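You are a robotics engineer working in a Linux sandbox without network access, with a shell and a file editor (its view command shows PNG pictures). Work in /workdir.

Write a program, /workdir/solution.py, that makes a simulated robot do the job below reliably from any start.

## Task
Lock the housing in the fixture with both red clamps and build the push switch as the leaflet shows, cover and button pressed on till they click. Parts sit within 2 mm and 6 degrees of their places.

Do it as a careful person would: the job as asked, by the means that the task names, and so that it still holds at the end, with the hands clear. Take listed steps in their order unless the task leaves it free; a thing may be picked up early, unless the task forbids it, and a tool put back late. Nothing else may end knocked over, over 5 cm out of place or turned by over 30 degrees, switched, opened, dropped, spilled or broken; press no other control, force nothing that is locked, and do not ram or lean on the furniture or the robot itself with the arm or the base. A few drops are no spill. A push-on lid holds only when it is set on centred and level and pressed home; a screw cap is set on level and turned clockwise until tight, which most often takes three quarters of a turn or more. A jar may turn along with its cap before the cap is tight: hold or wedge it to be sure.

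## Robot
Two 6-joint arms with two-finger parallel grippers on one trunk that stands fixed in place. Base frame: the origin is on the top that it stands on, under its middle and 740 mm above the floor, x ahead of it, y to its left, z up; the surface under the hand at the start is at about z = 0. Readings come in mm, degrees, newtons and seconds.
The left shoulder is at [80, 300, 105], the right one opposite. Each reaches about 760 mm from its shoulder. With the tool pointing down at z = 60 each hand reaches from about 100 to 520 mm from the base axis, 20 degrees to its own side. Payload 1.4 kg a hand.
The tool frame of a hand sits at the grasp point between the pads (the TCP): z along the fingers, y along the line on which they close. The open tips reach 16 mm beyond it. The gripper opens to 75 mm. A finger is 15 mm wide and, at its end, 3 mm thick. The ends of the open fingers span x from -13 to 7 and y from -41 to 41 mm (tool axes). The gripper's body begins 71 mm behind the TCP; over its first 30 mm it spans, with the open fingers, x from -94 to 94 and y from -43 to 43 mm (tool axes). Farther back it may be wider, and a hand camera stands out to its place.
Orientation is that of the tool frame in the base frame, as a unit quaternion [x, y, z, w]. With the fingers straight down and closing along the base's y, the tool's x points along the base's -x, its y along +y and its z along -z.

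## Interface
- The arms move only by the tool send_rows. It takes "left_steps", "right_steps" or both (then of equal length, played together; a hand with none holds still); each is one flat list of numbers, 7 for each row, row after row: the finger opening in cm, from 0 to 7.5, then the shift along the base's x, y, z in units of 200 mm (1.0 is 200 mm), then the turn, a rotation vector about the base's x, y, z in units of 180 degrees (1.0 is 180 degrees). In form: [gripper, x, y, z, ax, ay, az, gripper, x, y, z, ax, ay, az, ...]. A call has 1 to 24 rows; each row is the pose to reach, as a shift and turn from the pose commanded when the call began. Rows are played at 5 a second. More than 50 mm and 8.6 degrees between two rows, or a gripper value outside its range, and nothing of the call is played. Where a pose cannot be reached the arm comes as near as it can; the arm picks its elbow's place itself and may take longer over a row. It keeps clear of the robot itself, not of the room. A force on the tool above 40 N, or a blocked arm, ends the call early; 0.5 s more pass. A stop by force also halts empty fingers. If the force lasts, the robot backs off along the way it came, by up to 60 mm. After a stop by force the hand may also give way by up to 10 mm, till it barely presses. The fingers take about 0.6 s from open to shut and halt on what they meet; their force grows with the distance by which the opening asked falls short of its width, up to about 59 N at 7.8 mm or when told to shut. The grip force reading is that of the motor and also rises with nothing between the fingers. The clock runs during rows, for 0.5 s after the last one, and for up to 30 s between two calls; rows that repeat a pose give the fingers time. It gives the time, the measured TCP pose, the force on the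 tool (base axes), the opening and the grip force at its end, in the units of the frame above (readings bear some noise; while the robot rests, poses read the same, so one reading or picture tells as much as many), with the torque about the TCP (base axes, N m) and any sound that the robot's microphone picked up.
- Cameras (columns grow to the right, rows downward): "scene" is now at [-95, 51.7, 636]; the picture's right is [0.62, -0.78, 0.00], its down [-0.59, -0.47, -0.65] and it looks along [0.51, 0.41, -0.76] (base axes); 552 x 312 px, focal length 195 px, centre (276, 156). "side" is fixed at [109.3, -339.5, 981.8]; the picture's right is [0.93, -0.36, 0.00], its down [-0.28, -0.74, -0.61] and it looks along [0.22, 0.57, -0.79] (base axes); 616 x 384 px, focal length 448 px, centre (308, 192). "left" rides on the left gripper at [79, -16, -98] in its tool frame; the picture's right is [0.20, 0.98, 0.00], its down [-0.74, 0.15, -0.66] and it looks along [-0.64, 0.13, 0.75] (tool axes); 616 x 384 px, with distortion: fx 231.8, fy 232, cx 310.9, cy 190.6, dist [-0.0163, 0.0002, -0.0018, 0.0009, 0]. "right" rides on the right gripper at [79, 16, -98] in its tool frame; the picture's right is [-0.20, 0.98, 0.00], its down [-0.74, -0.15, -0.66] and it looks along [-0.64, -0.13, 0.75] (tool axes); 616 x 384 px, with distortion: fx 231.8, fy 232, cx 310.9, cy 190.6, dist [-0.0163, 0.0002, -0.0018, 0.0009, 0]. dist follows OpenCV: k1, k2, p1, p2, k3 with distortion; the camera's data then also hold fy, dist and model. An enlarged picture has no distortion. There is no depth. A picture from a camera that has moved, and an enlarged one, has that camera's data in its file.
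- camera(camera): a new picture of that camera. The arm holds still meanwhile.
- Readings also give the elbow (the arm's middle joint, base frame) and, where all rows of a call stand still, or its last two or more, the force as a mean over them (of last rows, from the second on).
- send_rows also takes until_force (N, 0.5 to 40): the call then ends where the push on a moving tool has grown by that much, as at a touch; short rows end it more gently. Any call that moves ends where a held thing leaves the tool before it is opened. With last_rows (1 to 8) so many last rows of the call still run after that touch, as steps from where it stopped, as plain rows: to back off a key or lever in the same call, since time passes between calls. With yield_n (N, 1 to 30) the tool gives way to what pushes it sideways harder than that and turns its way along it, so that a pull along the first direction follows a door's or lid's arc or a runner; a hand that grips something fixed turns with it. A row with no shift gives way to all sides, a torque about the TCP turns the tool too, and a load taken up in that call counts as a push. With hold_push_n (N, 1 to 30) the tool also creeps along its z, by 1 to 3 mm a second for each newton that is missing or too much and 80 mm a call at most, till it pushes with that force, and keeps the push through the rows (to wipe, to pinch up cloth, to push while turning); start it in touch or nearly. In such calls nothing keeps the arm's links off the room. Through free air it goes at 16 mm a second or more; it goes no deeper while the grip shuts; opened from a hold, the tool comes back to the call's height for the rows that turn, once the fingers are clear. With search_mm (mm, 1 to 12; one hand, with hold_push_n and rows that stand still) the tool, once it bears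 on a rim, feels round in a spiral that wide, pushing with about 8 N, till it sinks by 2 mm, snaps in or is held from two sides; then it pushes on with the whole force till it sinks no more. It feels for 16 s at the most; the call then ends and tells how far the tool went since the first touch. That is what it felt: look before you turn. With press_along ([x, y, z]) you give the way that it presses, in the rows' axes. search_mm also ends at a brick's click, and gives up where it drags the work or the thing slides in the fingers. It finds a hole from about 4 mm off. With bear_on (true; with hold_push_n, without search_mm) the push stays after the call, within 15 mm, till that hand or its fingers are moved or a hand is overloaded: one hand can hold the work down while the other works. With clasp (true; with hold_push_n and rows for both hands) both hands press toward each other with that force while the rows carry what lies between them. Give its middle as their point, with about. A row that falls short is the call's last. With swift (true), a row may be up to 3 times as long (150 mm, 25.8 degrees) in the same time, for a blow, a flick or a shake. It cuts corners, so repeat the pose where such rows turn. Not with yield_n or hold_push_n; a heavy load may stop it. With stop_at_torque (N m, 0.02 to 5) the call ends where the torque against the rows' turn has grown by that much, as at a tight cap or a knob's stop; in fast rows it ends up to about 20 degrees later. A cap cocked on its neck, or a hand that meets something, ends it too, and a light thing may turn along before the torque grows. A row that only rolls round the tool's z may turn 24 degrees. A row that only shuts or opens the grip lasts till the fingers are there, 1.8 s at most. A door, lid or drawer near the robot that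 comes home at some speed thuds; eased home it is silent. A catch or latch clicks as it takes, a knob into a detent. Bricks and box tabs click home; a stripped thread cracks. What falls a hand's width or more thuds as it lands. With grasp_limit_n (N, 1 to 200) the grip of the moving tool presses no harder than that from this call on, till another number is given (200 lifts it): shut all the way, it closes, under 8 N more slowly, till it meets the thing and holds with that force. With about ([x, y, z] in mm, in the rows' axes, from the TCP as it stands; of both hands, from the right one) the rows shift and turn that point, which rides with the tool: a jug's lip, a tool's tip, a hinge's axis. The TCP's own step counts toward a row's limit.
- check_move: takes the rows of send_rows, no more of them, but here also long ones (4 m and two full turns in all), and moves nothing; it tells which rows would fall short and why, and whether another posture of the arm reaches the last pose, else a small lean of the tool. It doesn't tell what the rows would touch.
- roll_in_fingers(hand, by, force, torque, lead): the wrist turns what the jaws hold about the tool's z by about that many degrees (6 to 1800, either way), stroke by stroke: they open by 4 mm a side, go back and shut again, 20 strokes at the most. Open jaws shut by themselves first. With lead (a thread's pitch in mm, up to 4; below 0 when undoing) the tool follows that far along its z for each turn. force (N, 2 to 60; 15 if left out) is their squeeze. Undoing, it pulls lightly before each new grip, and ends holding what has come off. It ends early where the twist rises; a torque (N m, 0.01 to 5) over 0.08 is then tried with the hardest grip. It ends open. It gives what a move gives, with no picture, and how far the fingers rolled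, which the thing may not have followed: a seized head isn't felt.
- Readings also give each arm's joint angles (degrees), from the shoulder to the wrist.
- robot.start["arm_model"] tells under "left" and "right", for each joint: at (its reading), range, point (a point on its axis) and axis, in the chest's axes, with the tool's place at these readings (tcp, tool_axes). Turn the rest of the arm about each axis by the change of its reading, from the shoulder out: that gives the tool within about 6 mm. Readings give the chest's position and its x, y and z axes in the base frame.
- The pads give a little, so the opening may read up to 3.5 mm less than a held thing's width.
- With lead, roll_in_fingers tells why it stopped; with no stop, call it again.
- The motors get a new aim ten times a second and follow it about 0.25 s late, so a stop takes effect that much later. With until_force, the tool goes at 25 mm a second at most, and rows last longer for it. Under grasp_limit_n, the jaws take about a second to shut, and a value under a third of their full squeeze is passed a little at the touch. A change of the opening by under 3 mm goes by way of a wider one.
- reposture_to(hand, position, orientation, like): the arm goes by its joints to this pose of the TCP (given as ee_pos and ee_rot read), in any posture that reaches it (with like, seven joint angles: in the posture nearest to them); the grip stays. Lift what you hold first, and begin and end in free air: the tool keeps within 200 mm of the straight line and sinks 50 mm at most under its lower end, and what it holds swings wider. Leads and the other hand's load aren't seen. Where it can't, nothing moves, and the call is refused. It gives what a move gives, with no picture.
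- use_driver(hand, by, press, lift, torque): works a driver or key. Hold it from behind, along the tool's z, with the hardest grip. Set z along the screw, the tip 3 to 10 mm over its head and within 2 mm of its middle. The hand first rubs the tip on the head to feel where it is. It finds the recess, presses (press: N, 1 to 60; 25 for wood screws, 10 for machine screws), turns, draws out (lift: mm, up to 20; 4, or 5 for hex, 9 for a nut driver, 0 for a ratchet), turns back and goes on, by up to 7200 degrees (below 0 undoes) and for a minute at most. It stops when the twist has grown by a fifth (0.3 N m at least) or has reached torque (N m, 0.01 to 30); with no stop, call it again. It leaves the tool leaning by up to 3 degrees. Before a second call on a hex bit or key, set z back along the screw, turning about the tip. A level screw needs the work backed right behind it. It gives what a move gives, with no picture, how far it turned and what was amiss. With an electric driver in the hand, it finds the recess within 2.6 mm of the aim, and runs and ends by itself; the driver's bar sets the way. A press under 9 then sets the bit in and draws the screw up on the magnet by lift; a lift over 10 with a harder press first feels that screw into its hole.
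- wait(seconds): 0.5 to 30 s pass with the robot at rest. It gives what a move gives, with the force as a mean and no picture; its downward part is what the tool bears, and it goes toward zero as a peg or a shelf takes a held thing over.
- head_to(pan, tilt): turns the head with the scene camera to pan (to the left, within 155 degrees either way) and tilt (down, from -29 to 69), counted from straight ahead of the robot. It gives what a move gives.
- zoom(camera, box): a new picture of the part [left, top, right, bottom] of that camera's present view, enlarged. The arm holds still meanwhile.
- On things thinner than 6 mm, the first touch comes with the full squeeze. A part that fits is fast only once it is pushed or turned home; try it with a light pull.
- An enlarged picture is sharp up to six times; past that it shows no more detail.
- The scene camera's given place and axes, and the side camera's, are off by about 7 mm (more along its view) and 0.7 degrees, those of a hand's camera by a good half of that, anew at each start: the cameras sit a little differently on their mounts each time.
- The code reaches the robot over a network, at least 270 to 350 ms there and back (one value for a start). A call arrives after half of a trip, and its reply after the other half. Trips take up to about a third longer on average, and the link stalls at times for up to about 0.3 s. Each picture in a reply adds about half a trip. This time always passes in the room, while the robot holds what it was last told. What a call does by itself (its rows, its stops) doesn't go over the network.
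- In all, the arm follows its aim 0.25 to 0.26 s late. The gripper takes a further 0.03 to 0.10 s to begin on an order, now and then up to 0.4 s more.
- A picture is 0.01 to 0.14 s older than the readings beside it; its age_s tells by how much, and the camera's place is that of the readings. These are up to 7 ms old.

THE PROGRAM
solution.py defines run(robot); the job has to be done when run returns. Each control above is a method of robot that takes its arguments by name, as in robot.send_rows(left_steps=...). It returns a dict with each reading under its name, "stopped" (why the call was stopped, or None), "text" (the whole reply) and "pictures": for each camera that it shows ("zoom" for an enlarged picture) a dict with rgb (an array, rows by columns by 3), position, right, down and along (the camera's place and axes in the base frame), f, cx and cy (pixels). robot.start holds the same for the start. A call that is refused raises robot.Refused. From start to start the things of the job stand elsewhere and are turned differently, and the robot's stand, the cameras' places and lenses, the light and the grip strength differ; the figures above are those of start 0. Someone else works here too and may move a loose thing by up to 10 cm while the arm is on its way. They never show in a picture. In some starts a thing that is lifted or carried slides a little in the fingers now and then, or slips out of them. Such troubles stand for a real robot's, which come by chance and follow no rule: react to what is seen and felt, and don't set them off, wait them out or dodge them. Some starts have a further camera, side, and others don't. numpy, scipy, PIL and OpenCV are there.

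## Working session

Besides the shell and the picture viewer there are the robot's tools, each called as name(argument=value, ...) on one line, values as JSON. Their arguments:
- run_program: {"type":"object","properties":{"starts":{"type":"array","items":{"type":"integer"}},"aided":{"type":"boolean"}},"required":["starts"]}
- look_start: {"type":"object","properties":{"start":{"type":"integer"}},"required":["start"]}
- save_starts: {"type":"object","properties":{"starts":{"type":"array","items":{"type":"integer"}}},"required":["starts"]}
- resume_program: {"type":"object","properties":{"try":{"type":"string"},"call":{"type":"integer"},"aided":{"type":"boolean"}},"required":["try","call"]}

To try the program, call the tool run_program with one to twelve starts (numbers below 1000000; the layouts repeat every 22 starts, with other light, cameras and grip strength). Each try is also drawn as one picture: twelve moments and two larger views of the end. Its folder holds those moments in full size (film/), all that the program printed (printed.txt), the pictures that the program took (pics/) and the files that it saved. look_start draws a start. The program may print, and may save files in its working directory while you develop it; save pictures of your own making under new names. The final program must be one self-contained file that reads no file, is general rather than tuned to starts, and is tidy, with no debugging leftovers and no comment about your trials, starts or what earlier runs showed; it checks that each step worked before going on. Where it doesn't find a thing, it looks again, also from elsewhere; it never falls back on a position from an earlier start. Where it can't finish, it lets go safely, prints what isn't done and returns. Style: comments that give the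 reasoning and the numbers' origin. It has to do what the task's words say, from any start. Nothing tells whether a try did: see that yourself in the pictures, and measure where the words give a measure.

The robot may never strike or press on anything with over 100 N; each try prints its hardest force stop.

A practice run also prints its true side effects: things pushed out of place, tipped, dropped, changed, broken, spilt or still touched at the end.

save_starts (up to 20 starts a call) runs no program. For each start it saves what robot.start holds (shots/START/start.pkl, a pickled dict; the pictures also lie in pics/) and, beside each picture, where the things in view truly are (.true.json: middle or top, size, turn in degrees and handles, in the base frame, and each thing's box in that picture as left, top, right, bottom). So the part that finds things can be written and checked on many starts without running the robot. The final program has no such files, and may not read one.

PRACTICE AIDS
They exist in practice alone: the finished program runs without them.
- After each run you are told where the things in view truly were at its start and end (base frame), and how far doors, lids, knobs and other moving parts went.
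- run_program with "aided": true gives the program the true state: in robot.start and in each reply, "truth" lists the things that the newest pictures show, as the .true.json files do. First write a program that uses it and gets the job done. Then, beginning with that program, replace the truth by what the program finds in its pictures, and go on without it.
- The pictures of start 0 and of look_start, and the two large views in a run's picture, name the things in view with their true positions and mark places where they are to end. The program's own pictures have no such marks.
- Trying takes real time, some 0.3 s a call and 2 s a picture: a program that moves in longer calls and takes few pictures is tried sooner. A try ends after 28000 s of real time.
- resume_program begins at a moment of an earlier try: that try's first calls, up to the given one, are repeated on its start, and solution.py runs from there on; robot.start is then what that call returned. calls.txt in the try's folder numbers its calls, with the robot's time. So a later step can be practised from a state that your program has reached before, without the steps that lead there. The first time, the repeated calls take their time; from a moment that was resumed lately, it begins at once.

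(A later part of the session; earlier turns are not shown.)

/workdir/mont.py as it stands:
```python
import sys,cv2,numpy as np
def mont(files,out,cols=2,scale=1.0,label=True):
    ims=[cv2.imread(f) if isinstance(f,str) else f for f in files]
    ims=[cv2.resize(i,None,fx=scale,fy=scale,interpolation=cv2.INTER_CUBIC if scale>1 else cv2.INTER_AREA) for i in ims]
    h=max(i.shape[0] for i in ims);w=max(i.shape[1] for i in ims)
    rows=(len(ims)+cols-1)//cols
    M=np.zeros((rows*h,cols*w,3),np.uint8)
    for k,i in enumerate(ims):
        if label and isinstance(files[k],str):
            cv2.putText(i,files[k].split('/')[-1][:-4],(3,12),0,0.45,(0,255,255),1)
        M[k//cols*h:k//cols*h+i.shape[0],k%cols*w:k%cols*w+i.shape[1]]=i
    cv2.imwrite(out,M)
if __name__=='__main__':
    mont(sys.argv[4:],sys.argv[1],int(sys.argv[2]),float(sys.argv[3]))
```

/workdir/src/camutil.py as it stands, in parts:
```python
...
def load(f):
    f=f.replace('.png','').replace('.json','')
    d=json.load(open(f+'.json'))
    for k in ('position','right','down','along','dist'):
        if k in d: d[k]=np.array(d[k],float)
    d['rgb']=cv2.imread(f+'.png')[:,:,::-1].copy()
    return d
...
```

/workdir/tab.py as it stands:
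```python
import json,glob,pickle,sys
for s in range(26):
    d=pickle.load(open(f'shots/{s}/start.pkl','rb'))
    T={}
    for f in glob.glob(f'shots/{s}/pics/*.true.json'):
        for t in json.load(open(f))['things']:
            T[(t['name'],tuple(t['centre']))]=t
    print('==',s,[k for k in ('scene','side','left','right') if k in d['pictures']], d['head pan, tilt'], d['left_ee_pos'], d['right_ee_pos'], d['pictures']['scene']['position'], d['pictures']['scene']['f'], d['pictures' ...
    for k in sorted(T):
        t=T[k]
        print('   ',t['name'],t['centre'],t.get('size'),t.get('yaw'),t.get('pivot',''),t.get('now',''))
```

```bash
cd /workdir
cat > src/kin.py <<'E'
import numpy as np
from scipy.spatial.transform import Rotation as Rot
def Rx(d):
    c,s=np.cos(np.radians(d)),np.sin(np.radians(d)); return np.array([[1,0,0],[0,c,-s],[0,s,c]])
def Ry(d):
    c,s=np.cos(np.radians(d)),np.sin(np.radians(d)); return np.array([[c,0,s],[0,1,0],[-s,0,c]])
def Rz(d):
    c,s=np.cos(np.radians(d)),np.sin(np.radians(d)); return np.array([[c,-s,0],[s,c,0],[0,0,1]])
def pose(R=None,p=(0,0,0)):
    T=np.eye(4)
    if R is not None: T[:3,:3]=R
    T[:3,3]=p
    return T
def inv(T): return pose(T[:3,:3].T,-T[:3,:3].T@T[:3,3])
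DOWN=np.diag([-1.,1,-1])
BASE={'left':np.array([60,300,105.]),'right':np.array([60,-300,105.])}
LO=np.array([-148,-88,-88,-178,-88,-118.]);HI=np.array([148,118,85,-2,88,118.])
def chain(side,a):
    T1=pose(Rz(a[0]),BASE[side]);T2=T1@pose(Ry(a[1]),(20,0,0));T3=T2@pose(Ry(a[2]),(0,0,264))
    T4=T3@pose(Ry(a[3]),(245,0,60));T5=T4@pose(Rx(a[4]),(0,0,-74));T6=T5@pose(Rz(a[5]))
    return [T1,T2,T3,T4,T5,T6,T6@pose(DOWN,(-44,0,-166.3))]
def fk(side,a): return chain(side,a)[-1]
def ik(side,T):
    W=T[:3,3]-T[:3,:3]@[44,0,166.3]-BASE[side]
    a1=np.degrees(np.arctan2(W[1],W[0]))
    M=Rz(-a1)@T[:3,:3]@DOWN
    th=np.arctan2(M[0,2],M[2,2]);a5=np.degrees(np.arcsin(np.clip(-M[1,2],-1,1)));a6=np.degrees(np.arctan2(M[1,0],M[1,1]))
    r=np.hypot(W[0],W[1])+74*np.sin(th)-20;z=W[2]+74*np.cos(th)
    d=np.hypot(r,z);l=np.hypot(245,60)
    if d>264+l-1e-6 or d<30: return None
    a2=90-np.degrees(np.arctan2(z,r)+np.arccos((d*d+264**2-l*l)/(2*d*264)))
    a3=90+np.degrees(np.arctan2(60,245)-np.arccos((264**2+l*l-d*d)/(2*264*l)))
    return np.array([a1,a2,a3,np.degrees(th)-a2-a3,a5,a6])
def margin(a): return -99 if a is None else min((a-LO).min(),(HI-a).min())
def joints(side,q):
    s=1 if side=='left' else -1
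    return np.array([-s*q[0],q[1],q[3]-90,q[4]-90,s*(q[5]-90),s*q[6]])
def camtool(side):
    s=1 if side=='left' else -1
    R=Rot.from_matrix(np.array([[.2028*s,.9792,-.0005],[-.7385,.153*s,-.6568],[-.643,.133*s,.7543]]).T).as_matrix()
    return pose(R,(78.7,-16.2*s,-98))
E
cat > src/dev.py <<'E'
import numpy as np,pickle,time
from kin import *
class Log:
    def __init__(s,robot): s._r=robot;s.start=robot.start;s.Refused=robot.Refused;s.f=open('log.pkl','wb');s.t0=time.time();pickle.dump(('start',{},robot.start),s.f)
    def __getattr__(s,n):
        def call(**kw):
            r=getattr(s._r,n)(**kw);pickle.dump((n,kw,r),s.f);s.f.flush();return r
        return call
    def note(s,**kw): pickle.dump(('note',kw,None),s.f);s.f.flush()
def readlog(d):
    out=[];f=open(d+'/log.pkl','rb')
    while True:
        try: out.append(pickle.load(f))
        except EOFError: return out
class Arm:
    def __init__(s,robot,side):
        s.r=robot;s.side=side;s.grip=7.5;s.upd(robot.start);s.cmd=s.T.copy()
    def upd(s,r):
        s.last=r;s.T=pose(Rot.from_quat(r[s.side+'_ee_rot']).as_matrix(),r[s.side+'_ee_pos'])
        s.a=joints(s.side,r[s.side+'_joint angles']);s.f=np.array(r[s.side+'_wrist_force'])
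    def rows(s,Ts,**kw):
        for i in range(0,len(Ts),24):
            rows=[]
            for T in Ts[i:i+24]:
                rows+=[s.grip,*((T[:3,3]-s.cmd[:3,3])/200),*(Rot.from_matrix(T[:3,:3]@s.cmd[:3,:3].T).as_rotvec()/np.pi)]
            r=s.r.send_rows(**{s.side+'_steps':[float(x) for x in rows]},**kw);s.upd(r);s.cmd=T.copy()
            if r['stopped']: print('STOP',r['stopped']);break
        return r
    def goj(s,a,hold=1,**kw):
        a0=ik(s.side,s.cmd);n=1
        while True:
            Ts=[fk(s.side,a0+(a-a0)*t) for t in np.linspace(0,1,n+1)]
            if all(np.linalg.norm(A[:3,3]-B[:3,3])<40 and Rot.from_matrix(A[:3,:3]@B[:3,:3].T).magnitude()<.14 for A,B in zip(Ts,Ts[1:])):break
            n+=1
        return s.rows(Ts[1:]+[Ts[-1]]*hold,**kw)
    def go(s,T,**kw):
        a=ik(s.side,T);assert margin(a)>0,a
        return s.goj(a,**kw)
    def cam(s): return s.T@camtool(s.side)
    def zoom(s,P,z):
        d=(inv(s.cam())@np.r_[P,1])[:3];u=310.9+231.8*d[0]/d[2];v=190.6+232*d[1]/d[2]
        w=616/z;h=384/z;u=np.clip(u,w/2,616-w/2);v=np.clip(v,h/2,384-h/2)
        return s.r.zoom(camera=s.side,box=[float(u-w/2),float(v-h/2),float(u+w/2),float(v+h/2)])
def zoomat(robot,cam,pic,P,z):
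    d=np.array(P)-pic['position']
    u=pic['cx']+pic['f']*d@pic['right']/(d@pic['along']);v=pic['cy']+pic['f']*d@pic['down']/(d@pic['along'])
    H,W=pic['rgb'].shape[:2];w=W/z;h=H/z
    u=np.clip(u,w/2,W-w/2);v=np.clip(v,h/2,H-h/2)
    return robot.zoom(camera=cam,box=[float(u-w/2),float(v-h/2),float(u+w/2),float(v+h/2)])
E
cat > solution.py <<'E'
import sys;sys.path.insert(0,'/workdir/src')
from dev import *
np.set_printoptions(precision=1,suppress=True,linewidth=150)
def run(robot):
    robot=Log(robot);L=Arm(robot,'left')
    T={t['name']:t for t in robot.start['truth']} if isinstance(robot.start['truth'],list) else {t['name']:t for t in robot.start['truth']['things']}
    C=(np.array(T['left swing clamp']['pivot'])+T['right swing clamp']['pivot'])/2
    rad=np.degrees(np.arctan2(C[1]-300,C[0]-60))
    L.go(pose(DOWN,(350,295,160)))
    rng=np.random.default_rng(1)
    for psi in (-105,-80,-55,-30,0,30,55,80,105):
        k=0
        for _ in range(3000):
            tilt=rng.uniform(0,8) if k==0 else rng.uniform(10,35);side=rng.uniform(-5,5) if k==0 else rng.uniform(-20,20)
            R=Rz(rad)@Ry(-tilt)@Rx(side)@Rz(psi)@DOWN
            Tc=pose(R)@camtool('left');dist=rng.uniform(170,260)
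            ray=np.array([rng.uniform(-.2,.2),rng.uniform(-.42,-.36),1]);ray/=np.linalg.norm(ray)
            p=C-Tc[:3,:3]@ray*dist-Tc[:3,3]
            Tt=pose(R,p);a=ik('left',Tt)
            if margin(a)<3 or p[2]<150 or (Tt@camtool('left'))[2,3]<170 or np.dot(p[:2]-C[:2],[.707,-.707])>75: continue
            L.goj(a);print(a,L.a-a,L.T[:3,3]-p);L.zoom(C,1.8);k+=1
            if k==3:break
    print(time.time()-robot.t0)
E
```

```text
(no output)
```

run_program(starts=[0], aided=true)

```text
start 0: the program ran to its end; ended at 63 s after 55 calls; force stops 0; side effects: none; picture: runs/007_start0/film.png
truly, at the start (base frame, mm): long switch housing middle [477.0, 576.0, 11.0], turned 173.0 degrees; orange mains terminal middle [598.0, 337.0, 13.0], turned 164.0 degrees; green load terminal middle [214.0, -23.0, 13.0], turned -57.0 degrees; contact unit middle [488.0, 197.0, 20.0], turned -150.0 degrees; cord grip middle [415.0, 125.0, 12.0], turned 173.0 degrees; cord grip middle [215.0, 177.0, 12.0], turned -44.0 degrees; pilot lamp middle [683.0, 332.0, 16.0], turned 21.0 degrees; switch cover middle [207.0, 296.0, 10.0], turned -114.0 degrees; button cap middle [203.0, 67.0, 8.0], turned 105.0 degrees; left swing clamp middle [442.0, 270.0, 83.0], turned to 0.0 degrees (shut 90.0, open 0.0); right swing clamp middle [324.0, 152.0, 83.0], turned to 0.0 degrees (shut 90.0, open 0.0); leaflet middle [538.0, -27.0, 133.0], turned -136.0 degrees
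truly, at the end (base frame, mm): long switch housing middle [477.0, 576.0, 11.0], turned 173.0 degrees; orange mains terminal middle [598.0, 337.0, 13.0], turned 164.0 degrees; green load terminal middle [214.0, -23.0, 13.0], turned -57.0 degrees; contact unit middle [488.0, 197.0, 20.0], turned -150.0 degrees; cord grip middle [415.0, 125.0, 12.0], turned 173.0 degrees; cord grip middle [215.0, 177.0, 12.0], turned -44.0 degrees; pilot lamp middle [683.0, 332.0, 16.0], turned 21.0 degrees; switch cover middle [207.0, 296.0, 10.0], turned -114.0 degrees; button cap middle [203.0, 67.0, 8.0], turned 105.0 degrees; right swing clamp middle [324.0, 152.0, 83.0], turned to 0.0 degrees (shut 90.0, open 0.0); left swing clamp middle [442.0, 270.0, 83.0], turned to 0.0 degrees (shut 90.0, open 0.0); leaflet middle [538.0, -27.0, 133.0], turned -136.0 degrees
truly, parts that move: left swing clamp turns from 90 (shut) to 0 (open) degrees: 0 at the start, 0 to 0 on the way, 0 at the end; right swing clamp turns from 90 (shut) to 0 (open) degrees: 0 at the start, 0 to 0 on the way, 0 at the end
[-29.    9.3  -4.4  -7.4   4.  -91.7] [ 0.5  1.1 -0.7  0.3 -0.9  1. ] [ 1.2 -0.1 -3.6]
[ -13.2  -10.1   17.3  -27.9  -15.5 -107.4] [-0.6  0.6 -1.   0.9  0.9  1.3] [-0.4 -0.   0.8]
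[-30.5 -14.3  28.1 -40.7   8.5 -91.8] [ 0.3  0.8 -1.1  1.1 -1.5 -0.9] [-0.1 -2.6 -1.1]
[-21.2   9.4  -8.5  -8.6  -3.9 -74.5] [-0.4 -0.6  0.7 -0.8  0.8 -0.7] [1.  0.  0.3]
[-38.3  -5.8  15.5 -28.7  22.9 -58. ] [ 0.2  1.  -0.7  0.9 -1.4 -0.6] [-0.3 -2.1 -3.4]
[-22.6  -7.4   9.2 -24.3   3.1 -73.6] [-0.3  0.3  1.3 -1.1  1.1  1.1] [ 0.3  1.4 -6.4]
[-16.4  22.7 -22.9  -5.3  -3.1 -54.3] [-0.3 -1.3  2.2 -1.4  0.8 -0.7] [-1.8  1.2 -1.1]
[ -5.7  -3.2   6.7 -21.  -19.  -64.9] [-0.1  0.2 -0.7  1.   1.   0.6] [-2.1  2.1  1.2]
[-22.5 -18.2  18.9 -27.2   0.3 -48.9] [ 0.3 -0.4 -0.8  1.3 -1.4 -1.3] [-2.7 -1.   3.9]
[-23.4  16.7 -13.1 -11.4   0.1 -22.4] [ 0.2 -1.6  1.8 -1.  -0.5 -0.7] [-3.1  1.4  1.1]
[ -4.7  -7.7  17.  -35.  -17.5 -40.1] [-0.5  0.6 -0.7  0.6  1.4  1.2] [ 0.3  0.8 -0.3]
[-39.7   6.6   1.  -17.8  25.3  -4.9] [ 0.1 -0.7  0.9 -0.6 -1.3 -1.1] [-2.2 -1.1 -1.4]
[-18.8  24.3 -22.2  -8.1  -0.3   3.1] [-0.1 -0.9  1.3 -1.1  1.  -0.5] [ 0.1  2.7 -0.1]
[-24.1  -8.6  16.8 -37.4   9.4   7.4] [ 0.2  0.4 -0.4  0.8 -0.7 -0.6] [-1.6  0.2 -0.9]
[ -5.   -0.1   5.7 -25.5  -8.9 -10.1] [ 0.  -1.2  1.5 -1.1  1.   1. ] [-1.7  2.5 -0.9]
[-13.7  22.9 -21.6  -7.2   0.8  28. ] [ 0.2 -0.9  0.9 -0.6 -0.6 -1.1] [-1.4  0.1  1.8]
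[-28.5  16.2 -14.8  -8.8  20.7  43.4] [-0.3  0.9 -0.7  0.6 -1.2 -0.7] [-1.6 -4.6 -2.7]
[-17.   10.7  -7.9 -17.5   1.8  31.3] [-0.2  0.9 -0.7  0.7  1.   0.8] [ 0.9  0.9 -2.7]
[ -8.   10.2  -4.2 -10.2   3.3  47.3] [-0.2  1.3 -0.7 -0.6 -0.6 -1. ] [ 5.  -3.1 -3.1]
[ -5.9  12.   -6.9 -17.5  -6.7  45.4] [-0.1 -0.4  0.4  1.   0.7  0.2] [-5.6  1.8 -0.2]
[-21.4   0.    1.6 -11.8  18.2  60.9] [ 0.1  1.3 -1.2 -0.7 -1.3 -1.1] [ 6.2 -5.2 -0.5]
[-4.3  0.2  0.2 -7.5 -3.  68.6] [-0.2  0.9  0.2 -0.8  1.  -0.7] [ 3.2  1.5 -5.9]
[ -7.   -5.    9.3 -21.4  -0.5  71.7] [ 0.3  1.1 -0.7  0.7 -0.9 -0.8] [-0.1 -0.8 -1.8]
[-22.5  -8.6  14.4 -28.   21.3  86.6] [ 0.5  0.5 -0.5  0.6 -1.2 -0.9] [-1.  -0.9 -1.4]
[ -9.1  -4.8   8.2 -11.1   0.6  98.5] [-0.6 -0.6  1.  -0.7  0.9 -0.4] [-1.6  0.3 -2.7]
[  8.4 -10.1  12.6 -10.4 -19.4  80.3] [-0.3  0.9 -0.9 -0.7  1.1  1.1] [ 6.7  2.4 -0.9]
[-11.  -14.   14.7 -17.7   1.7 100.5] [ 0.3  0.7 -0.6  0.4 -1.1 -0.9] [ 0.2 -2.2 -0. ]
58.57660388946533
```

```bash
cd /workdir; rm v/a.png; P=runs/007_start0/pics; F=($P/*zoom.png); python3 mont.py v/a.png 2 1.3 ${F[1]} ${F[9]} ${F[11]} ${F[19]}
```

```text
(no output)
```

View /workdir/v/a.png

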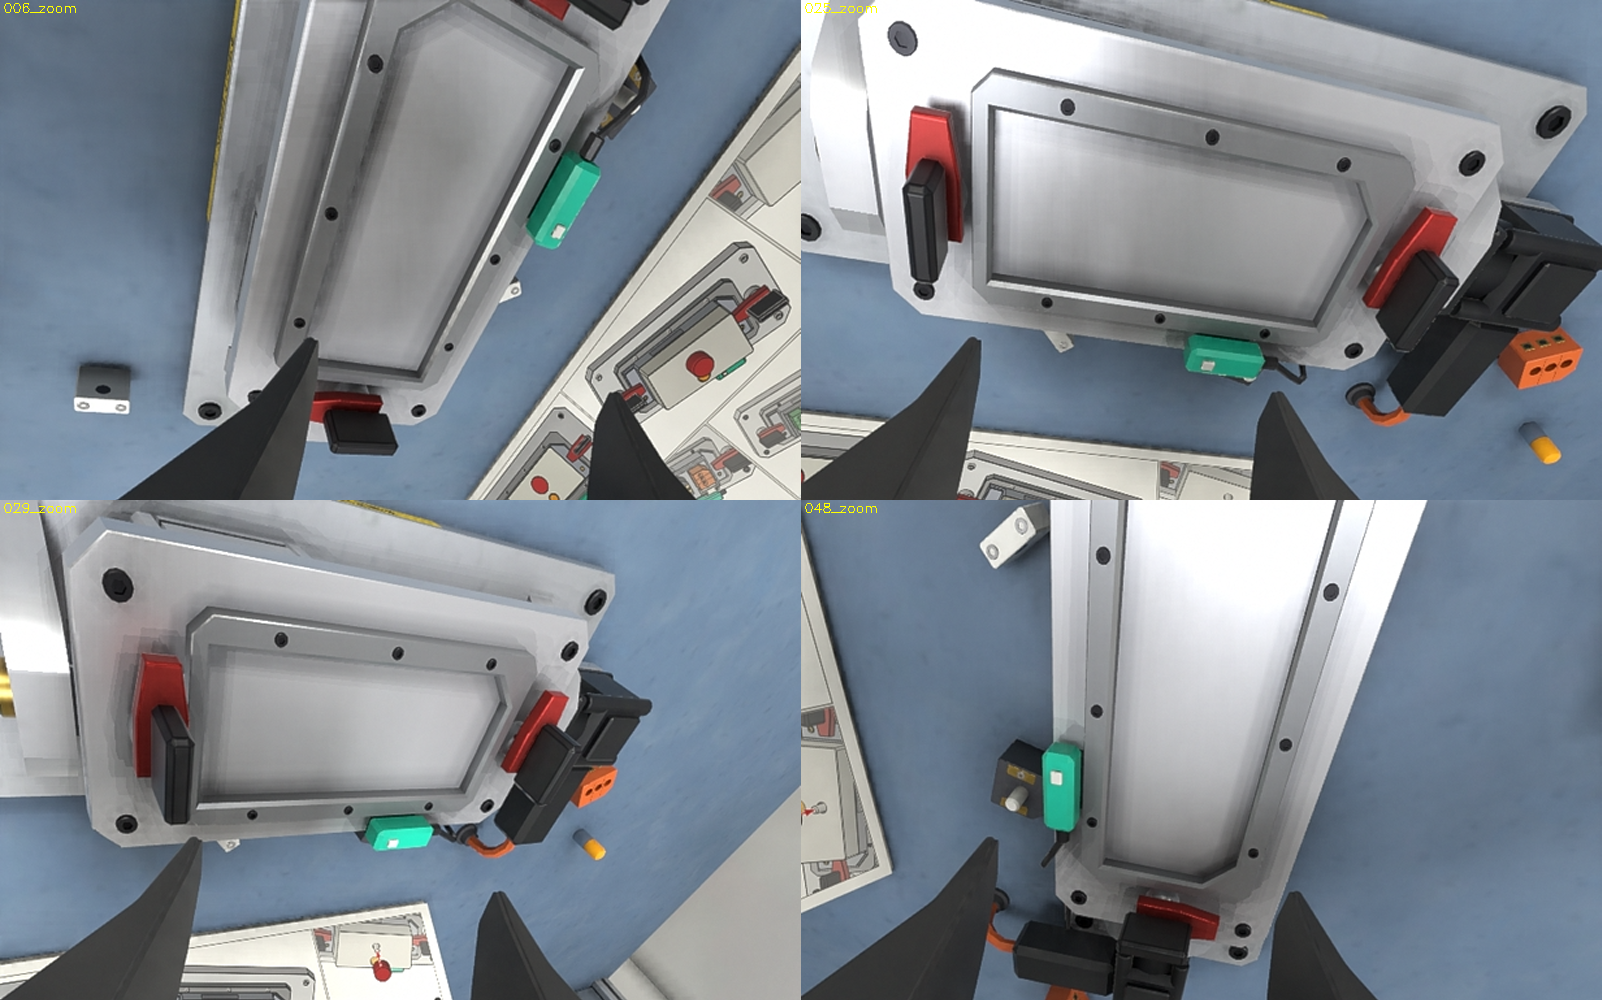

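```bash
cd /workdir; cat > src/vis.py <<'E'
import cv2,numpy as np
from kin import *
def campose(p): 
    return pose(Rot.from_matrix(np.array([p['right'],p['down'],p['along']]).T).as_matrix(),p['position'])
def project(p,T,P):
    d=np.asarray(P,float)@T[:3,:3].T+T[:3,3]
    return np.stack([p['cx']+p['f']*d[...,0]/d[...,2],p['cy']+p.get('fy',p['f'])*d[...,1]/d[...,2]],-1)
def rectify(p,T,z,xr,yr,S,grid=10):
    x,y=np.meshgrid(np.arange(xr[0],xr[1],1/S),np.arange(yr[1],yr[0],-1/S))
    q=project(p,T,np.stack([x,y,x*0+z],-1)).astype(np.float32)
    im=cv2.remap(np.ascontiguousarray(p['rgb'][:,:,::-1]),q[...,0],q[...,1],cv2.INTER_CUBIC)
    if grid:
        for gx in range(int(np.ceil(xr[0]/grid))*grid,int(xr[1]),grid):
            for gy in range(int(np.ceil(yr[0]/grid))*grid,int(yr[1])+1,grid):
                c=(int(round((gx-xr[0])*S)),int(round((yr[1]-gy)*S)))
                if 0<=c[1]<im.shape[0]: im[max(c[1]-1,0):c[1]+1,max(c[0]-1,0):c[0]+1]=(0,255,255) if gx and gy else (0,0,255)
    return im
def darkblobs(rgb):
    g=cv2.GaussianBlur(rgb.max(2).astype(np.float32),(0,0),.8)
    bg=cv2.morphologyEx(g,cv2.MORPH_CLOSE,cv2.getStructuringElement(cv2.MORPH_ELLIPSE,(37,37)))
    out=[]
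    for th in (.5,.62,.75):
        m=(g<th*bg).astype(np.uint8)
        for c in cv2.findContours(m,cv2.RETR_EXTERNAL,cv2.CHAIN_APPROX_NONE)[0]:
            if len(c)<10: continue
            (u,v),(a,b),_=cv2.fitEllipse(c);A=cv2.contourArea(c)
            if min(a,b)<.5*max(a,b) or abs(A/(np.pi*a*b/4+1e-9)-1)>.1 or cv2.contourArea(cv2.convexHull(c))>1.12*A: continue
            M=cv2.moments(c);u,v=M['m10']/M['m00'],M['m01']/M['m00']
            out=[o for o in out if np.hypot(o[0]-u,o[1]-v)>3] if th<.7 else out
            if all(np.hypot(o[0]-u,o[1]-v)>3 for o in out): out.append((u,v,np.sqrt(a*b)/2+.5))
    return np.array(out).reshape(-1,3)
E
cat > t1.py <<'E'
import sys;sys.path.insert(0,'src')
from dev import *;from vis import *
np.set_printoptions(precision=1,suppress=True,linewidth=150)
L=readlog('runs/007_start0');pics=[r['pictures']['zoom'] for n,k,r in L if n=='zoom']
F=pose(Rz(-135),(385.5,208.5,0))
for i in (9,11):
    p=pics[i];T=inv(campose(p))@F;B=darkblobs(p['rgb']);Ti=inv(T)
    for u,v,r in B:
        d=Ti[:3,:3]@[(u-p['cx'])/p['f'],(v-p['cy'])/p['f'],1];s=(68-Ti[2,3])/d[2]
        print(i,np.array([u,v]),Ti[:3,3]+s*d,round(r*s/p['f'],1))
moves=[r for n,k,r in L if n=='send_rows'][1:]
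for r,p in list(zip(moves,pics))[::3]:
    T=pose(Rot.from_quat(r['left_ee_rot']).as_matrix(),r['left_ee_pos']);D=inv(T@camtool('left'))@campose(p);E=inv(T)@fk('left',joints('left',r['left_joint angles']))
    print(D[:3,3],Rot.from_matrix(D[:3,:3]).as_rotvec(degrees=True),E[:3,3],Rot.from_matrix(E[:3,:3]).as_rotvec(degrees=True))
print(pics[0].keys(),pics[0]['rgb'].shape,pics[0]['f'])
E
python3 t1.py
```

```text
9 [558.1 265.6] [-153.    24.7   68. ] 1.5
9 [424.7 269.3] [-80.3  39.7  68. ] 3.6
9 [570.  262.6] [-158.    21.8   68. ] 1.5
9 [275.6 244.8] [ 5.1 38.  68. ] 2.2
9 [188.9 232.4] [49.9 38.2 68. ] 2.7
9 [  6.5 175. ] [131.6  22.4  68. ] 4.3
9 [417.1 126.5] [-39.1 -29.2  68. ] 2.2
9 [515.5 125.2] [-79.5 -36.9  68. ] 4.0
9 [316.  105.4] [  4.8 -29.3  68. ] 2.3
9 [578.2  93.5] [-96.2 -52.   68. ] 5.0
9 [204.7  82.2] [ 49.1 -29.5  68. ] 2.3
9 [77.9 29.1] [ 94.3 -37.8  68. ] 4.3
9 [564.7 284.9] [-167.5   36.5   68. ] 2.1
9 [588.  279.3] [-177.8   30.5   68. ] 2.1
9 [581.7 259.9] [-163.   19.   68.] 1.9
11 [326.4 344.5] [-83.6 148.6  68. ] 4.0
11 [ 97.  248.8] [99.9 36.9 68. ] 3.8
11 [193.7 241.8] [52.6 34.5 68. ] 2.4
11 [267.5 238.2] [ 9.1 33.5 68. ] 2.1
11 [329.2 235.2] [-33.4  32.7  68. ] 2.2
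11 [374.3 234.7] [-69.8  33.2  68. ] 3.2
11 [377.7 126.1] [-33.  -32.7  68. ] 2.0
11 [305.8 117.6] [  9.4 -32.4  68. ] 2.1
11 [437.9 115.9] [-69.  -41.2  68. ] 3.5
11 [215.9 107.2] [ 52.6 -32.1  68. ] 2.3
11 [457.4  78.2] [-68.3 -58.9  68. ] 4.3
11 [90.2 65.2] [ 99.6 -40.4  68. ] 4.2
11 [  5.1 160.2] [130.3  -5.   68. ] 2.5
[ 1.3 -0.2 -0.3] [ 0.1 -0.2  0.1] [-0.  0. -0.] [-0.  -0.1 -0. ]
[-0.4  0.1 -0. ] [ 0.2 -0.1 -0.3] [-0.2  0.  -0.1] [-0. -0.  0.]
[-0.7  0.2 -0.6] [ 0.3 -0.  -0.4] [ 0.2 -0.1  0.2] [ 0.   0.1 -0. ]
[-0.6  0.5 -0.8] [ 0.5  0.2 -0.3] [-0.1  0.1  0.1] [ 0.1 -0.  -0.1]
[-0.5  0.6  0.1] [ 0.1  0.  -0.2] [-0.1 -0.3  0.1] [-0.  -0.1  0. ]
[-0.3  0.3  0.1] [ 0.1  0.4 -0. ] [0.1 0.2 0.1] [-0.   0.   0.1]
[-0.9  0.6  0.2] [ 0.   0.3 -0. ] [-0.  -0.1  0.2] [-0.   0.1  0. ]
[-0.9 -0.  -0.5] [ 0.1  0.1 -0.1] [-0.1 -0.  -0.1] [ 0.  -0.1 -0.1]
[-0.9  0.2 -0.4] [ 0.1  0.2 -0.1] [ 0.3  0.1 -0.4] [ 0.   0.1 -0.1]
dict_keys(['position', 'right', 'down', 'along', 'f', 'cx', 'cy', 'age_s', 'rgb']) (385, 616, 3) 410.2
```

```bash
cd /workdir; cat > ba.py <<'E'
import sys;sys.path.insert(0,'src')
from dev import *;from vis import *
from scipy.optimize import least_squares
np.set_printoptions(precision=2,suppress=True,linewidth=150)
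def dT(x): return pose(Rot.from_rotvec(x[3:]).as_matrix(),x[:3])
def match(p,T,PTS,RAD):
    B=darkblobs(p['rgb']);q=project(p,T,PTS);best=(0,None)
    Z=(PTS@T[:3,:3].T+T[:3,3])[:,2];rr=RAD*p['f']/Z
    for i in range(10):
        for b in B:
            s=b[:2]-q[i]
            if np.hypot(*s)>75: continue
            D=np.linalg.norm((q+s)[:,None]-B[None,:,:2],axis=2)+100*(abs(np.log(B[None,:,2]/rr[:,None]))>.4)
            sc=np.exp(-(D.min(1)/12)**2).sum()
            if sc>best[0]: best=(sc,D)
    D=best[1];idx=np.where(D.min(1)<16)[0];uv=B[D.argmin(1)[idx],:2]
    for th in (8,4):
        x=least_squares(lambda x:np.r_[(project(p,T@dT(x),PTS[idx])-uv).ravel(),x[:3]/30,x[3:]*5],np.zeros(6),loss='soft_l1').x
        q=project(p,T@dT(x),PTS);D=np.linalg.norm(q[:,None]-B[None,:,:2],axis=2);idx=np.where(D.min(1)<th)[0];uv=B[D.argmin(1)[idx],:2]
    return T@dT(x),idx,uv
if __name__=='__main__':
    L=readlog('runs/007_start0');pics=[r['pictures']['zoom'] for n,k,r in L if n=='zoom']
    F=pose(Rz(-135),(385.5,208.5,0))
    PTS=np.array([(x,y,68) for x in(-44,0,44) for y in(-33.5,33.5)]+[(x,y,65) for x in(-87,87) for y in(-39,39)]+[(x,y,14) for x in(-135,135) for y in(-50,50)],float)
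    RAD=np.array([2.2]*6+[4]*4+[5.5]*4)
    for it in range(2):
        obs=[match(p,inv(campose(p))@F,PTS,RAD) for p in pics]
        keep=[i for i,o in enumerate(obs) if len(o[1])>=6];print([len(o[1]) for o in obs])
        n=len(keep)
        def res(x):
            P=PTS+x[:42].reshape(-1,3);r=[x[:42]*.01]
            for k,i in enumerate(keep):
                T,idx,uv=obs[i];r.append((project(pics[i],T@dT(x[42+6*k:48+6*k]),P[idx])-uv).ravel());r.append(x[42+6*k:48+6*k]*.001)
            return np.concatenate(r)
        s=least_squares(res,np.zeros(42+6*n),loss='soft_l1',f_scale=.5,max_nfev=30);PTS=PTS+s.x[:42].reshape(-1,3)
        print(PTS,np.median(abs(s.fun)),np.bincount(np.concatenate([obs[i][1] for i in keep])))
E
python3 ba.py
```

```text
[7, 7, 7, 7, 7, 7, 7, 5, 6, 7, 7, 8, 5, 8, 7, 10, 8, 8, 7, 10, 6, 10, 10, 8, 7, 7, 8]
[[ -51.97  -33.09   57.07]
 [ -52.47   34.9    58.85]
 [  -6.46  -32.82   61.74]
 [  -7.09   35.1    63.39]
 [  38.95  -32.56   66.32]
 [  38.3    35.32   67.99]
 [ -98.87  -39.84   45.29]
 [ -99.54   41.36   47.36]
 [  86.63  -38.83   64.6 ]
 [  84.91   41.42   67.39]
 [-101.03  -39.97   42.05]
 [ -99.41   41.3    47.52]
 [ 135.    -50.     14.  ]
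 [ 135.     50.     14.  ]] 0.03519837698235051 [25 20 25 25 25 24 13 15  3  6  4  6]
[9, 7, 7, 9, 9, 7, 9, 4, 6, 10, 9, 12, 8, 11, 9, 10, 10, 10, 8, 10, 10, 11, 11, 11, 5, 9, 9]
[[-52.4  -33.14  56.42]
 [-52.78  34.84  58.75]
 [ -6.98 -32.98  61.35]
 [ -7.44  34.93  63.62]
 [ 38.42 -32.84  66.26]
 [ 37.91  35.05  68.6 ]
 [-99.09 -39.73  44.36]
 [-99.64  41.4   47.11]
 [ 86.66 -39.06  64.41]
 [ 85.95  42.05  67.28]
 [-99.15 -39.73  44.28]
 [-99.64  41.4   47.11]
 [135.   -50.    14.  ]
 [135.    50.    14.  ]] 0.03097041756289798 [25 20 25 25 24 23 16 18 13 10 14 18]
```

```bash
cd /workdir; cat > ba2.py <<'E'
from ba import *
L=readlog('runs/007_start0');pics=[r['pictures']['zoom'] for n,k,r in L if n=='zoom']
moves=[r for n,k,r in L if n=='send_rows'][1:]
F=pose(Rz(-135),(385.5,208.5,0))
def model(m):
    return np.array([(x,y,m[2]) for x in(-m[0],0,m[0]) for y in(-m[1],m[1])]+[(x,y,m[5]) for x in(-m[3],m[3]) for y in(-m[4],m[4])],float)
m0=np.array([44,32.7,68,90,39,61.5]);RAD=np.array([2.2]*6+[4]*4)
obs=[match(p,inv(campose(p))@F,model(m0),RAD) for p in pics]
keep=[i for i,o in enumerate(obs) if len(o[1])>=6]
Ac=[ik('left',campose(p)@inv(camtool('left'))) for p in pics]
Ae=[joints('left',r['left_joint angles']) for r in moves]
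print(np.std(np.array(Ac)-Ae,0),np.mean(np.array(Ac)-Ae,0))
def torque(a):
    C=chain('left',a);ms=[(1,(0,0,130),1.2),(2,(130,0,50),.9),(3,(20,0,-50),.4),(4,(0,0,-20),.4),(5,(-10,0,-70),.7)]
    ax=[2,1,1,1,0,2];t=np.zeros(6)
    for j in range(6):
        for l,c,m in ms:
            if l>=j: t[j]+=np.cross((C[l]@np.r_[c,1])[:3]-C[j][:3,3],[0,0,-9.81e-3*m])@C[j][:3,ax[j]]
    return t
for name,A in (('cam',Ac),('enc',Ae)):
  tq=np.array([torque(a) for a in A]);dirn=np.sign(np.diff(np.array([A[0]]+A),axis=0))
  for mode in (0,1,2,3,4):
    def Tc(x,i):
        a=A[i]+x[:6]+(mode>0)*x[18:24]*tq[i]+(mode in(2,4))*x[24:30]*dirn[i]+(mode>2)*x[30:36]*np.tanh(tq[i]/.05)
        return fk('left',a)@camtool('left')@dT(x[6:12]*[1,1,1,.01745,.01745,.01745])
    def res(x):
        P=model(m0+x[12:18]);r=[x[:6]/5,x[6:12]/[10,10,10,2,2,2],x[12:18]*.01,x[18:36]/5]
        for i in keep: r.append((project(pics[i],inv(Tc(x,i))@F,P[obs[i][1]])-obs[i][2]).ravel())
        return np.concatenate(r)
    s=least_squares(res,np.zeros(36),loss='soft_l1',f_scale=1,max_nfev=30);x=s.x
    print(name,mode,'rms',np.sqrt(np.mean(s.fun[36:]**2)).round(2),'off',x[:6],'cam',x[6:12],'m',m0+x[12:18],'\n     k',x[18:24],'dir',x[24:30],'play',x[30:36])
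print(tq.mean(0),tq.std(0))
E
python3 ba2.py
```

```text
[0.05 0.05 0.11 0.24 0.26 0.22] [ 0.01  0.18 -0.22  0.09  0.1   0.07]
cam 0 rms 1.83 off [-0.73  0.08  2.6  -1.45  2.28  0.86] cam [-1.09  1.22  0.13  0.07  0.14  0.06] m [45.41 33.91 55.87 93.15 40.69 48.72] 
     k [0. 0. 0. 0. 0. 0.] dir [0. 0. 0. 0. 0. 0.] play [0. 0. 0. 0. 0. 0.]
cam 1 rms 1.2 off [-0.59  1.75  3.09 -0.3   2.13  0.76] cam [-0.19  0.17 -1.13 -0.44 -0.07 -0.2 ] m [45.43 33.84 61.16 93.06 40.46 54.32] 
     k [-0.   -0.18 -0.42  0.66 -1.09 -1.87] dir [0. 0. 0. 0. 0. 0.] play [0. 0. 0. 0. 0. 0.]
cam 2 rms 0.85 off [-0.54  1.92  1.95  0.49  2.12  0.74] cam [-0.09  2.09 -2.56 -0.44 -0.11 -0.24] m [45.3  33.71 66.51 92.68 40.35 59.75] 
     k [-0.   -0.16 -0.38  0.36 -1.83 -2.91] dir [-0.19 -0.13 -0.04 -0.02 -0.14 -0.07] play [0. 0. 0. 0. 0. 0.]
cam 3 rms 1.2 off [-0.6   0.85  1.8   2.44  2.14  0.77] cam [-0.23 -0.18 -0.82 -0.44 -0.06 -0.18] m [45.43 33.83 60.36 93.07 40.46 53.54] 
     k [ 0.   -0.17 -0.5   0.82 -1.16 -0.54] dir [-0. -0.  0.  0. -0. -0.] play [ 0.    0.85  1.8  -2.89  0.04 -0.08]
cam 4 rms 0.84 off [-0.55  0.96  1.1   2.26  2.12  0.75] cam [-0.11  2.01 -2.47 -0.43 -0.1  -0.23] m [45.3  33.71 66.22 92.69 40.34 59.47] 
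     k [-0.   -0.16 -0.42  0.43 -1.97 -0.91] dir [-0.19 -0.12 -0.04 -0.02 -0.14 -0.08] play [ 0.    0.96  1.1  -1.84  0.04 -0.12]
enc 0 rms 2.5 off [-0.67 -0.12  1.76 -0.56  2.32  1.01] cam [-2.35 -1.5   1.8   0.01  0.29  0.3 ] m [45.76 34.2  55.58 93.75 40.89 48.53] 
     k [0. 0. 0. 0. 0. 0.] dir [0. 0. 0. 0. 0. 0.] play [0. 0. 0. 0. 0. 0.]
enc 1 rms 2.17 off [-0.52  1.51  3.15  0.22  2.17  0.86] cam [-1.46 -0.75 -0.83 -0.43  0.08  0.07] m [45.7  34.06 61.75 93.5  40.62 54.95] 
     k [ 0.   -0.17 -0.53  0.48 -1.84  2.49] dir [0. 0. 0. 0. 0. 0.] play [0. 0. 0. 0. 0. 0.]
enc 2 rms 1.36 off [-0.46  2.   -0.33  1.44  2.17  0.81] cam [-1.23  3.04 -3.92 -0.41  0.03 -0.  ] m [45.47 33.9  70.53 93.23 40.52 63.63] 
     k [-0.   -0.13 -0.15  0.11 -2.87  1.43] dir [-0.18 -0.09 -0.05  0.12  0.03  0.14] play [0. 0. 0. 0. 0. 0.]
enc 3 rms 2.13 off [ -0.48   0.82   1.56 -18.3    2.14   0.82] cam [-1.3  -0.17 -1.63 -0.48  0.02  0.  ] m [45.73 34.07 61.87 93.56 40.66 55.1 ] 
     k [-0.   -0.18 -0.49  0.15 -2.2  -0.3 ] dir [-0. -0. -0. -0.  0.  0.] play [ 0.    0.82  1.56 18.51 -0.01  0.24]
enc 4 rms 1.34 off [-0.46  1.    0.01 -2.05  2.18  0.81] cam [-1.22  2.99 -3.91 -0.42  0.02 -0.01] m [45.47 33.89 70.13 93.2  40.51 63.26] 
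     k [-0.   -0.13 -0.19  0.1  -3.06 -0.55] dir [-0.17 -0.08 -0.04  0.11  0.04  0.13] play [-0.    1.    0.01  3.4   0.04  0.14]
[ 0.    5.48  5.25  0.41 -0.01  0.  ] [0.   1.4  0.22 0.2  0.11 0.02]
```

```bash
cd /workdir; cat > solution.py <<'E'
import sys;sys.path.insert(0,'/workdir/src')
from dev import *
np.set_printoptions(precision=2,suppress=True,linewidth=170)
def run(robot):
    robot=Log(robot);L=Arm(robot,'left')
    L.go(pose(DOWN,(350,295,160)))
    T0=pose(Rz(30)@DOWN,(300,440,110));a0=ik('left',T0);L.go(T0);print(a0)
    print('arrive',L.a-a0)
    for i in range(3):
        L.upd(robot.wait(seconds=1));print('wait',L.a-a0)
    sg=np.array([.4,1,-1,1,1,1])
    for d in list(np.arange(.3,2.5,.3))+list(np.arange(2.1,-2.5,-.3)):
        L.rows([fk('left',a0+d*sg)]*2);print(round(d,1),(L.a-a0)/sg,L.f)
    for per in (1,2):
      for off in (4,-4):
        L.goj(a0+off*sg)
        amp=np.array([.8,2.2,2.2,1.8,1.8,1.8])*np.sign(sg)
        L.rows([fk('left',a0+amp*(1-i/22)*(-1)**(i//per)) for i in range(23)]+[T0]);print('ring',per,off,L.a-a0,L.T[:3,3]-T0[:3,3],L.f,L.last['clock'])
    for g in (7.5,5.6,4,2.2,1.0,0):
        L.grip=g;L.rows([T0]*4);print(g,L.last['left_opening'],L.last['left_gripper_force'])
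        L.zoom(L.T[:3,3],2)
    robot.camera(camera='left')
    L.grip=4;robot.head_to(pan=30,tilt=50)
    pic=robot.camera(camera='scene')['pictures']['scene']
    for R,p in ((Rz(0)@Ry(-40)@Rz(0)@DOWN,(300,200,270)),(Ry(-40)@Rz(100)@DOWN,(300,200,270)),(Rz(-100)@DOWN,(240,130,150)),(Rz(-10)@DOWN,(240,130,150))):
        L.go(pose(R,p),hold=3)
        c=L.T@[0,0,-60,1]
        zoomat(robot,'scene',pic,c[:3],3.5);zoomat(robot,'side',robot.start['pictures']['side'],c[:3],3)
E
```

```text
(no output)
```

run_program(starts=[0], aided=true)

```text
start 0: the program crashed; ended at 47 s after 33 calls; force stops 0; side effects: none; picture: runs/008_start0/film.png
truly, at the start (base frame, mm): long switch housing middle [477.0, 576.0, 11.0], turned 173.0 degrees; orange mains terminal middle [598.0, 337.0, 13.0], turned 164.0 degrees; green load terminal middle [214.0, -23.0, 13.0], turned -57.0 degrees; contact unit middle [488.0, 197.0, 20.0], turned -150.0 degrees; cord grip middle [415.0, 125.0, 12.0], turned 173.0 degrees; cord grip middle [215.0, 177.0, 12.0], turned -44.0 degrees; pilot lamp middle [683.0, 332.0, 16.0], turned 21.0 degrees; switch cover middle [207.0, 296.0, 10.0], turned -114.0 degrees; button cap middle [203.0, 67.0, 8.0], turned 105.0 degrees; left swing clamp middle [442.0, 270.0, 83.0], turned to 0.0 degrees (shut 90.0, open 0.0); right swing clamp middle [324.0, 152.0, 83.0], turned to 0.0 degrees (shut 90.0, open 0.0); leaflet middle [538.0, -27.0, 133.0], turned -136.0 degrees
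truly, at the end (base frame, mm): long switch housing middle [477.0, 576.0, 11.0], turned 173.0 degrees; orange mains terminal middle [598.0, 337.0, 13.0], turned 164.0 degrees; green load terminal middle [214.0, -23.0, 13.0], turned -57.0 degrees; contact unit middle [488.0, 197.0, 20.0], turned -150.0 degrees; cord grip middle [415.0, 125.0, 12.0], turned 173.0 degrees; cord grip middle [215.0, 177.0, 12.0], turned -44.0 degrees; pilot lamp middle [683.0, 332.0, 16.0], turned 21.0 degrees; switch cover middle [207.0, 296.0, 10.0], turned -114.0 degrees; button cap middle [203.0, 67.0, 8.0], turned 105.0 degrees; left swing clamp middle [442.0, 270.0, 83.0], turned to 0.0 degrees (shut 90.0, open 0.0); right swing clamp middle [324.0, 152.0, 83.0], turned to 0.0 degrees (shut 90.0, open 0.0); leaflet middle [538.0, -27.0, 133.0], turned -136.0 degrees
truly, parts that move: left swing clamp turns from 90 (shut) to 0 (open) degrees: 0 at the start, 0 to 0 on the way, 0 at the end; right swing clamp turns from 90 (shut) to 0 (open) degrees: 0 at the start, 0 to 0 on the way, 0 at the end
.22]
wait [ 0.38  0.88 -0.21  0.13 -0.2   0.22]
wait [ 0.38  0.88 -0.21  0.13 -0.2   0.12]
0.3 [ 0.95  0.88  0.21  0.23 -0.1   0.22] [ 1.5  1.2 -0.7]
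0.6 [ 0.95  0.88  0.21  0.23 -0.1   0.22] [ 0.8  0.9 -0.9]
0.9 [0.95 0.88 0.21 0.33 0.3  0.32] [-0.5 -0.7 -1.3]
1.2 [1.2  0.88 0.21 0.73 0.6  0.52] [-2.5 -2.2 -3.7]
1.5 [0.95 0.88 0.51 1.13 1.   1.02] [-4.8 -2.5 -3. ]
1.8 [1.2  0.98 0.51 1.13 1.4  1.22] [-5.7 -4.7 -3.4]
2.1 [1.45 1.28 1.11 1.63 1.7  1.32] [-6.3 -5.5 -2.6]
2.4 [1.7  1.58 1.61 2.23 1.9  1.82] [-5.5 -4.1 -2.7]
2.1 [1.7  1.48 1.61 2.13 1.9  1.82] [-2.3 -1.3 -0.7]
1.8 [1.45 1.48 1.61 2.13 1.8  1.82] [-2.2 -1.2 -0.9]
1.5 [1.45 1.48 1.61 1.93 1.7  1.82] [ 1.2 -0.1  1.4]
1.2 [1.2  1.48 1.61 1.63 1.7  1.82] [2.9 1.6 1.4]
0.9 [0.95 1.48 1.61 1.33 1.4  1.52] [5.1 2.6 1.7]
0.6 [0.95 1.48 1.21 1.03 1.1  1.32] [5.6 2.5 1.8]
0.3 [0.95 1.08 0.61 0.53 0.8  1.12] [4.8 3.3 3.2]
-0.0 [0.7  0.98 0.51 0.43 0.6  0.72] [5.4 4.  2.5]
-0.3 [0.45 0.78 0.31 0.23 0.3  0.22] [5.6 3.8 2.3]
-0.6 [0.45 0.68 0.21 0.13 0.   0.12] [5.  4.  2.1]
-0.9 [-0.05  0.08 -0.29 -0.47 -0.2  -0.28] [5.1 4.4 2. ]
-1.2 [-0.8  -0.22 -0.59 -0.87 -0.4  -0.48] [5.7 3.7 2.6]
-1.5 [-1.05 -0.52 -0.89 -1.17 -0.7  -0.48] [5.3 4.9 2.8]
-1.8 [-1.3  -0.82 -1.19 -1.37 -1.   -1.18] [5.6 3.  1.5]
-2.1 [-1.55 -1.02 -1.39 -1.67 -1.3  -1.28] [6.3 4.  3.1]
-2.4 [-1.8  -1.32 -1.89 -2.07 -1.7  -1.78] [6.3 3.4 1.8]
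ring 1 4 [-0.12  0.38  0.29 -0.17  0.2   0.12] [-0.4  0.  -2.8] [ 0.7  1.3 -0.7] 44.8
Traceback (most recent call last):
  File "solution.py", line 18, in run
    L.rows([fk('left',a0+amp*(1-i/22)*(-1)**(i//per)) for i in range(23)]+[T0]);print('ring',per,off,L.a-a0,L.T[:3,3]-T0[:3,3],L.f,L.last['clock'])
    ~~~~~~^^^^^^^^^^^^^^^^^^^^^^^^^^^^^^^^^^^^^^^^^^^^^^^^^^^^^^^^^^^^^^^^^^^^^
  File "/workdir/src/dev.py", line 26, in rows
    r=s.r.send_rows(**{s.side+'_steps':[float(x) for x in rows]},**kw);s.upd(r);s.cmd=T.copy()
  File "/workdir/src/dev.py", line 7, in call
    r=getattr(s._r,n)(**kw);pickle.dump((n,kw,r),s.f);s.f.flush();return r
Refused: row 1 steps farther than a row can; nothing moved
```

```bash
cd /workdir; cat > solution.py <<'E'
import sys;sys.path.insert(0,'/workdir/src')
from dev import *
np.set_printoptions(precision=2,suppress=True,linewidth=170)
def run(robot):
    robot=Log(robot);L=Arm(robot,'left')
    L.go(pose(DOWN,(350,295,160)))
    C=np.array([385.5,208.5,68]);T0=pose(Rz(-45)@Ry(-6)@DOWN,(400,190,160));a0=ik('left',T0);L.go(T0)
    rng=np.random.default_rng(0);d=np.zeros(6);v=np.ones(6)
    for i in range(60):
        v*=np.where((rng.random(6)<.12)|(d*v>2.2*np.array([.5,1,1,1,1,1])),-1,1);d+=v*rng.uniform(.1,.7,6)*[.5,1,1,1,1,1]
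        L.rows([fk('left',a0+d)]*2);robot.note(cmd=a0+d);L.zoom(C,1.8)
    T0=pose(Rz(30)@DOWN,(300,440,140));L.go(T0)
    for g in (7.5,5.6,4,2.2,1.0,0):
        L.grip=g;L.rows([T0]*4);print(g,L.last['left_opening'],L.last['left_gripper_force'])
        L.zoom(L.T[:3,3],2)
    robot.camera(camera='left')
    L.grip=4;robot.head_to(pan=30,tilt=50)
    pic=robot.camera(camera='scene')['pictures']['scene']
    for R,p in ((Rz(0)@Ry(-40)@Rz(0)@DOWN,(300,200,270)),(Ry(-40)@Rz(100)@DOWN,(300,200,270)),(Rz(-100)@DOWN,(240,130,150)),(Rz(-10)@DOWN,(240,130,150))):
        L.go(pose(R,p),hold=3)
        c=L.T@[0,0,-60,1]
        zoomat(robot,'scene',pic,c[:3],3.5);zoomat(robot,'side',robot.start['pictures']['side'],c[:3],3)
E
```

```text
(no output)
```

run_program(starts=[0], aided=true)

```text
start 0: the program crashed; ended at 126 s after 141 calls; force stops 0; side effects: none; picture: runs/009_start0/film.png
truly, at the start (base frame, mm): long switch housing middle [477.0, 576.0, 11.0], turned 173.0 degrees; orange mains terminal middle [598.0, 337.0, 13.0], turned 164.0 degrees; green load terminal middle [214.0, -23.0, 13.0], turned -57.0 degrees; contact unit middle [488.0, 197.0, 20.0], turned -150.0 degrees; cord grip middle [415.0, 125.0, 12.0], turned 173.0 degrees; cord grip middle [215.0, 177.0, 12.0], turned -44.0 degrees; pilot lamp middle [683.0, 332.0, 16.0], turned 21.0 degrees; switch cover middle [207.0, 296.0, 10.0], turned -114.0 degrees; button cap middle [203.0, 67.0, 8.0], turned 105.0 degrees; left swing clamp middle [442.0, 270.0, 83.0], turned to 0.0 degrees (shut 90.0, open 0.0); right swing clamp middle [324.0, 152.0, 83.0], turned to 0.0 degrees (shut 90.0, open 0.0); leaflet middle [538.0, -27.0, 133.0], turned -136.0 degrees
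truly, at the end (base frame, mm): long switch housing middle [477.0, 576.0, 11.0], turned 173.0 degrees; orange mains terminal middle [598.0, 337.0, 13.0], turned 164.0 degrees; green load terminal middle [214.0, -23.0, 13.0], turned -57.0 degrees; contact unit middle [488.0, 197.0, 20.0], turned -150.0 degrees; cord grip middle [415.0, 125.0, 12.0], turned 173.0 degrees; cord grip middle [215.0, 177.0, 12.0], turned -44.0 degrees; pilot lamp middle [683.0, 332.0, 16.0], turned 21.0 degrees; switch cover middle [207.0, 296.0, 10.0], turned -114.0 degrees; button cap middle [203.0, 67.0, 8.0], turned 105.0 degrees; right swing clamp middle [324.0, 152.0, 83.0], turned to 0.0 degrees (shut 90.0, open 0.0); left swing clamp middle [442.0, 270.0, 83.0], turned to 0.0 degrees (shut 90.0, open 0.0); leaflet middle [538.0, -27.0, 133.0], turned -136.0 degrees
truly, parts that move: left swing clamp turns from 90 (shut) to 0 (open) degrees: 0 at the start, 0 to 0 on the way, 0 at the end; right swing clamp turns from 90 (shut) to 0 (open) degrees: 0 at the start, 0 to 0 on the way, 0 at the end
7.5 75.1 0.1
5.6 55.9 0.0
4 39.8 0.0
2.2 21.8 0.1
1.0 10.0 0.0
0 0.0 44.9
Traceback (most recent call last):
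  File "solution.py", line 20, in run
    L.go(pose(R,p),hold=3)
    ~~~~^^^^^^^^^^^^^^^^^^
  File "/workdir/src/dev.py", line 37, in go
    a=ik(s.side,T);assert margin(a)>0,a
                          ^^^^^^^^^^^
AssertionError: [-24.   -33.21  17.18 -21.44  15.16 118.84]
```

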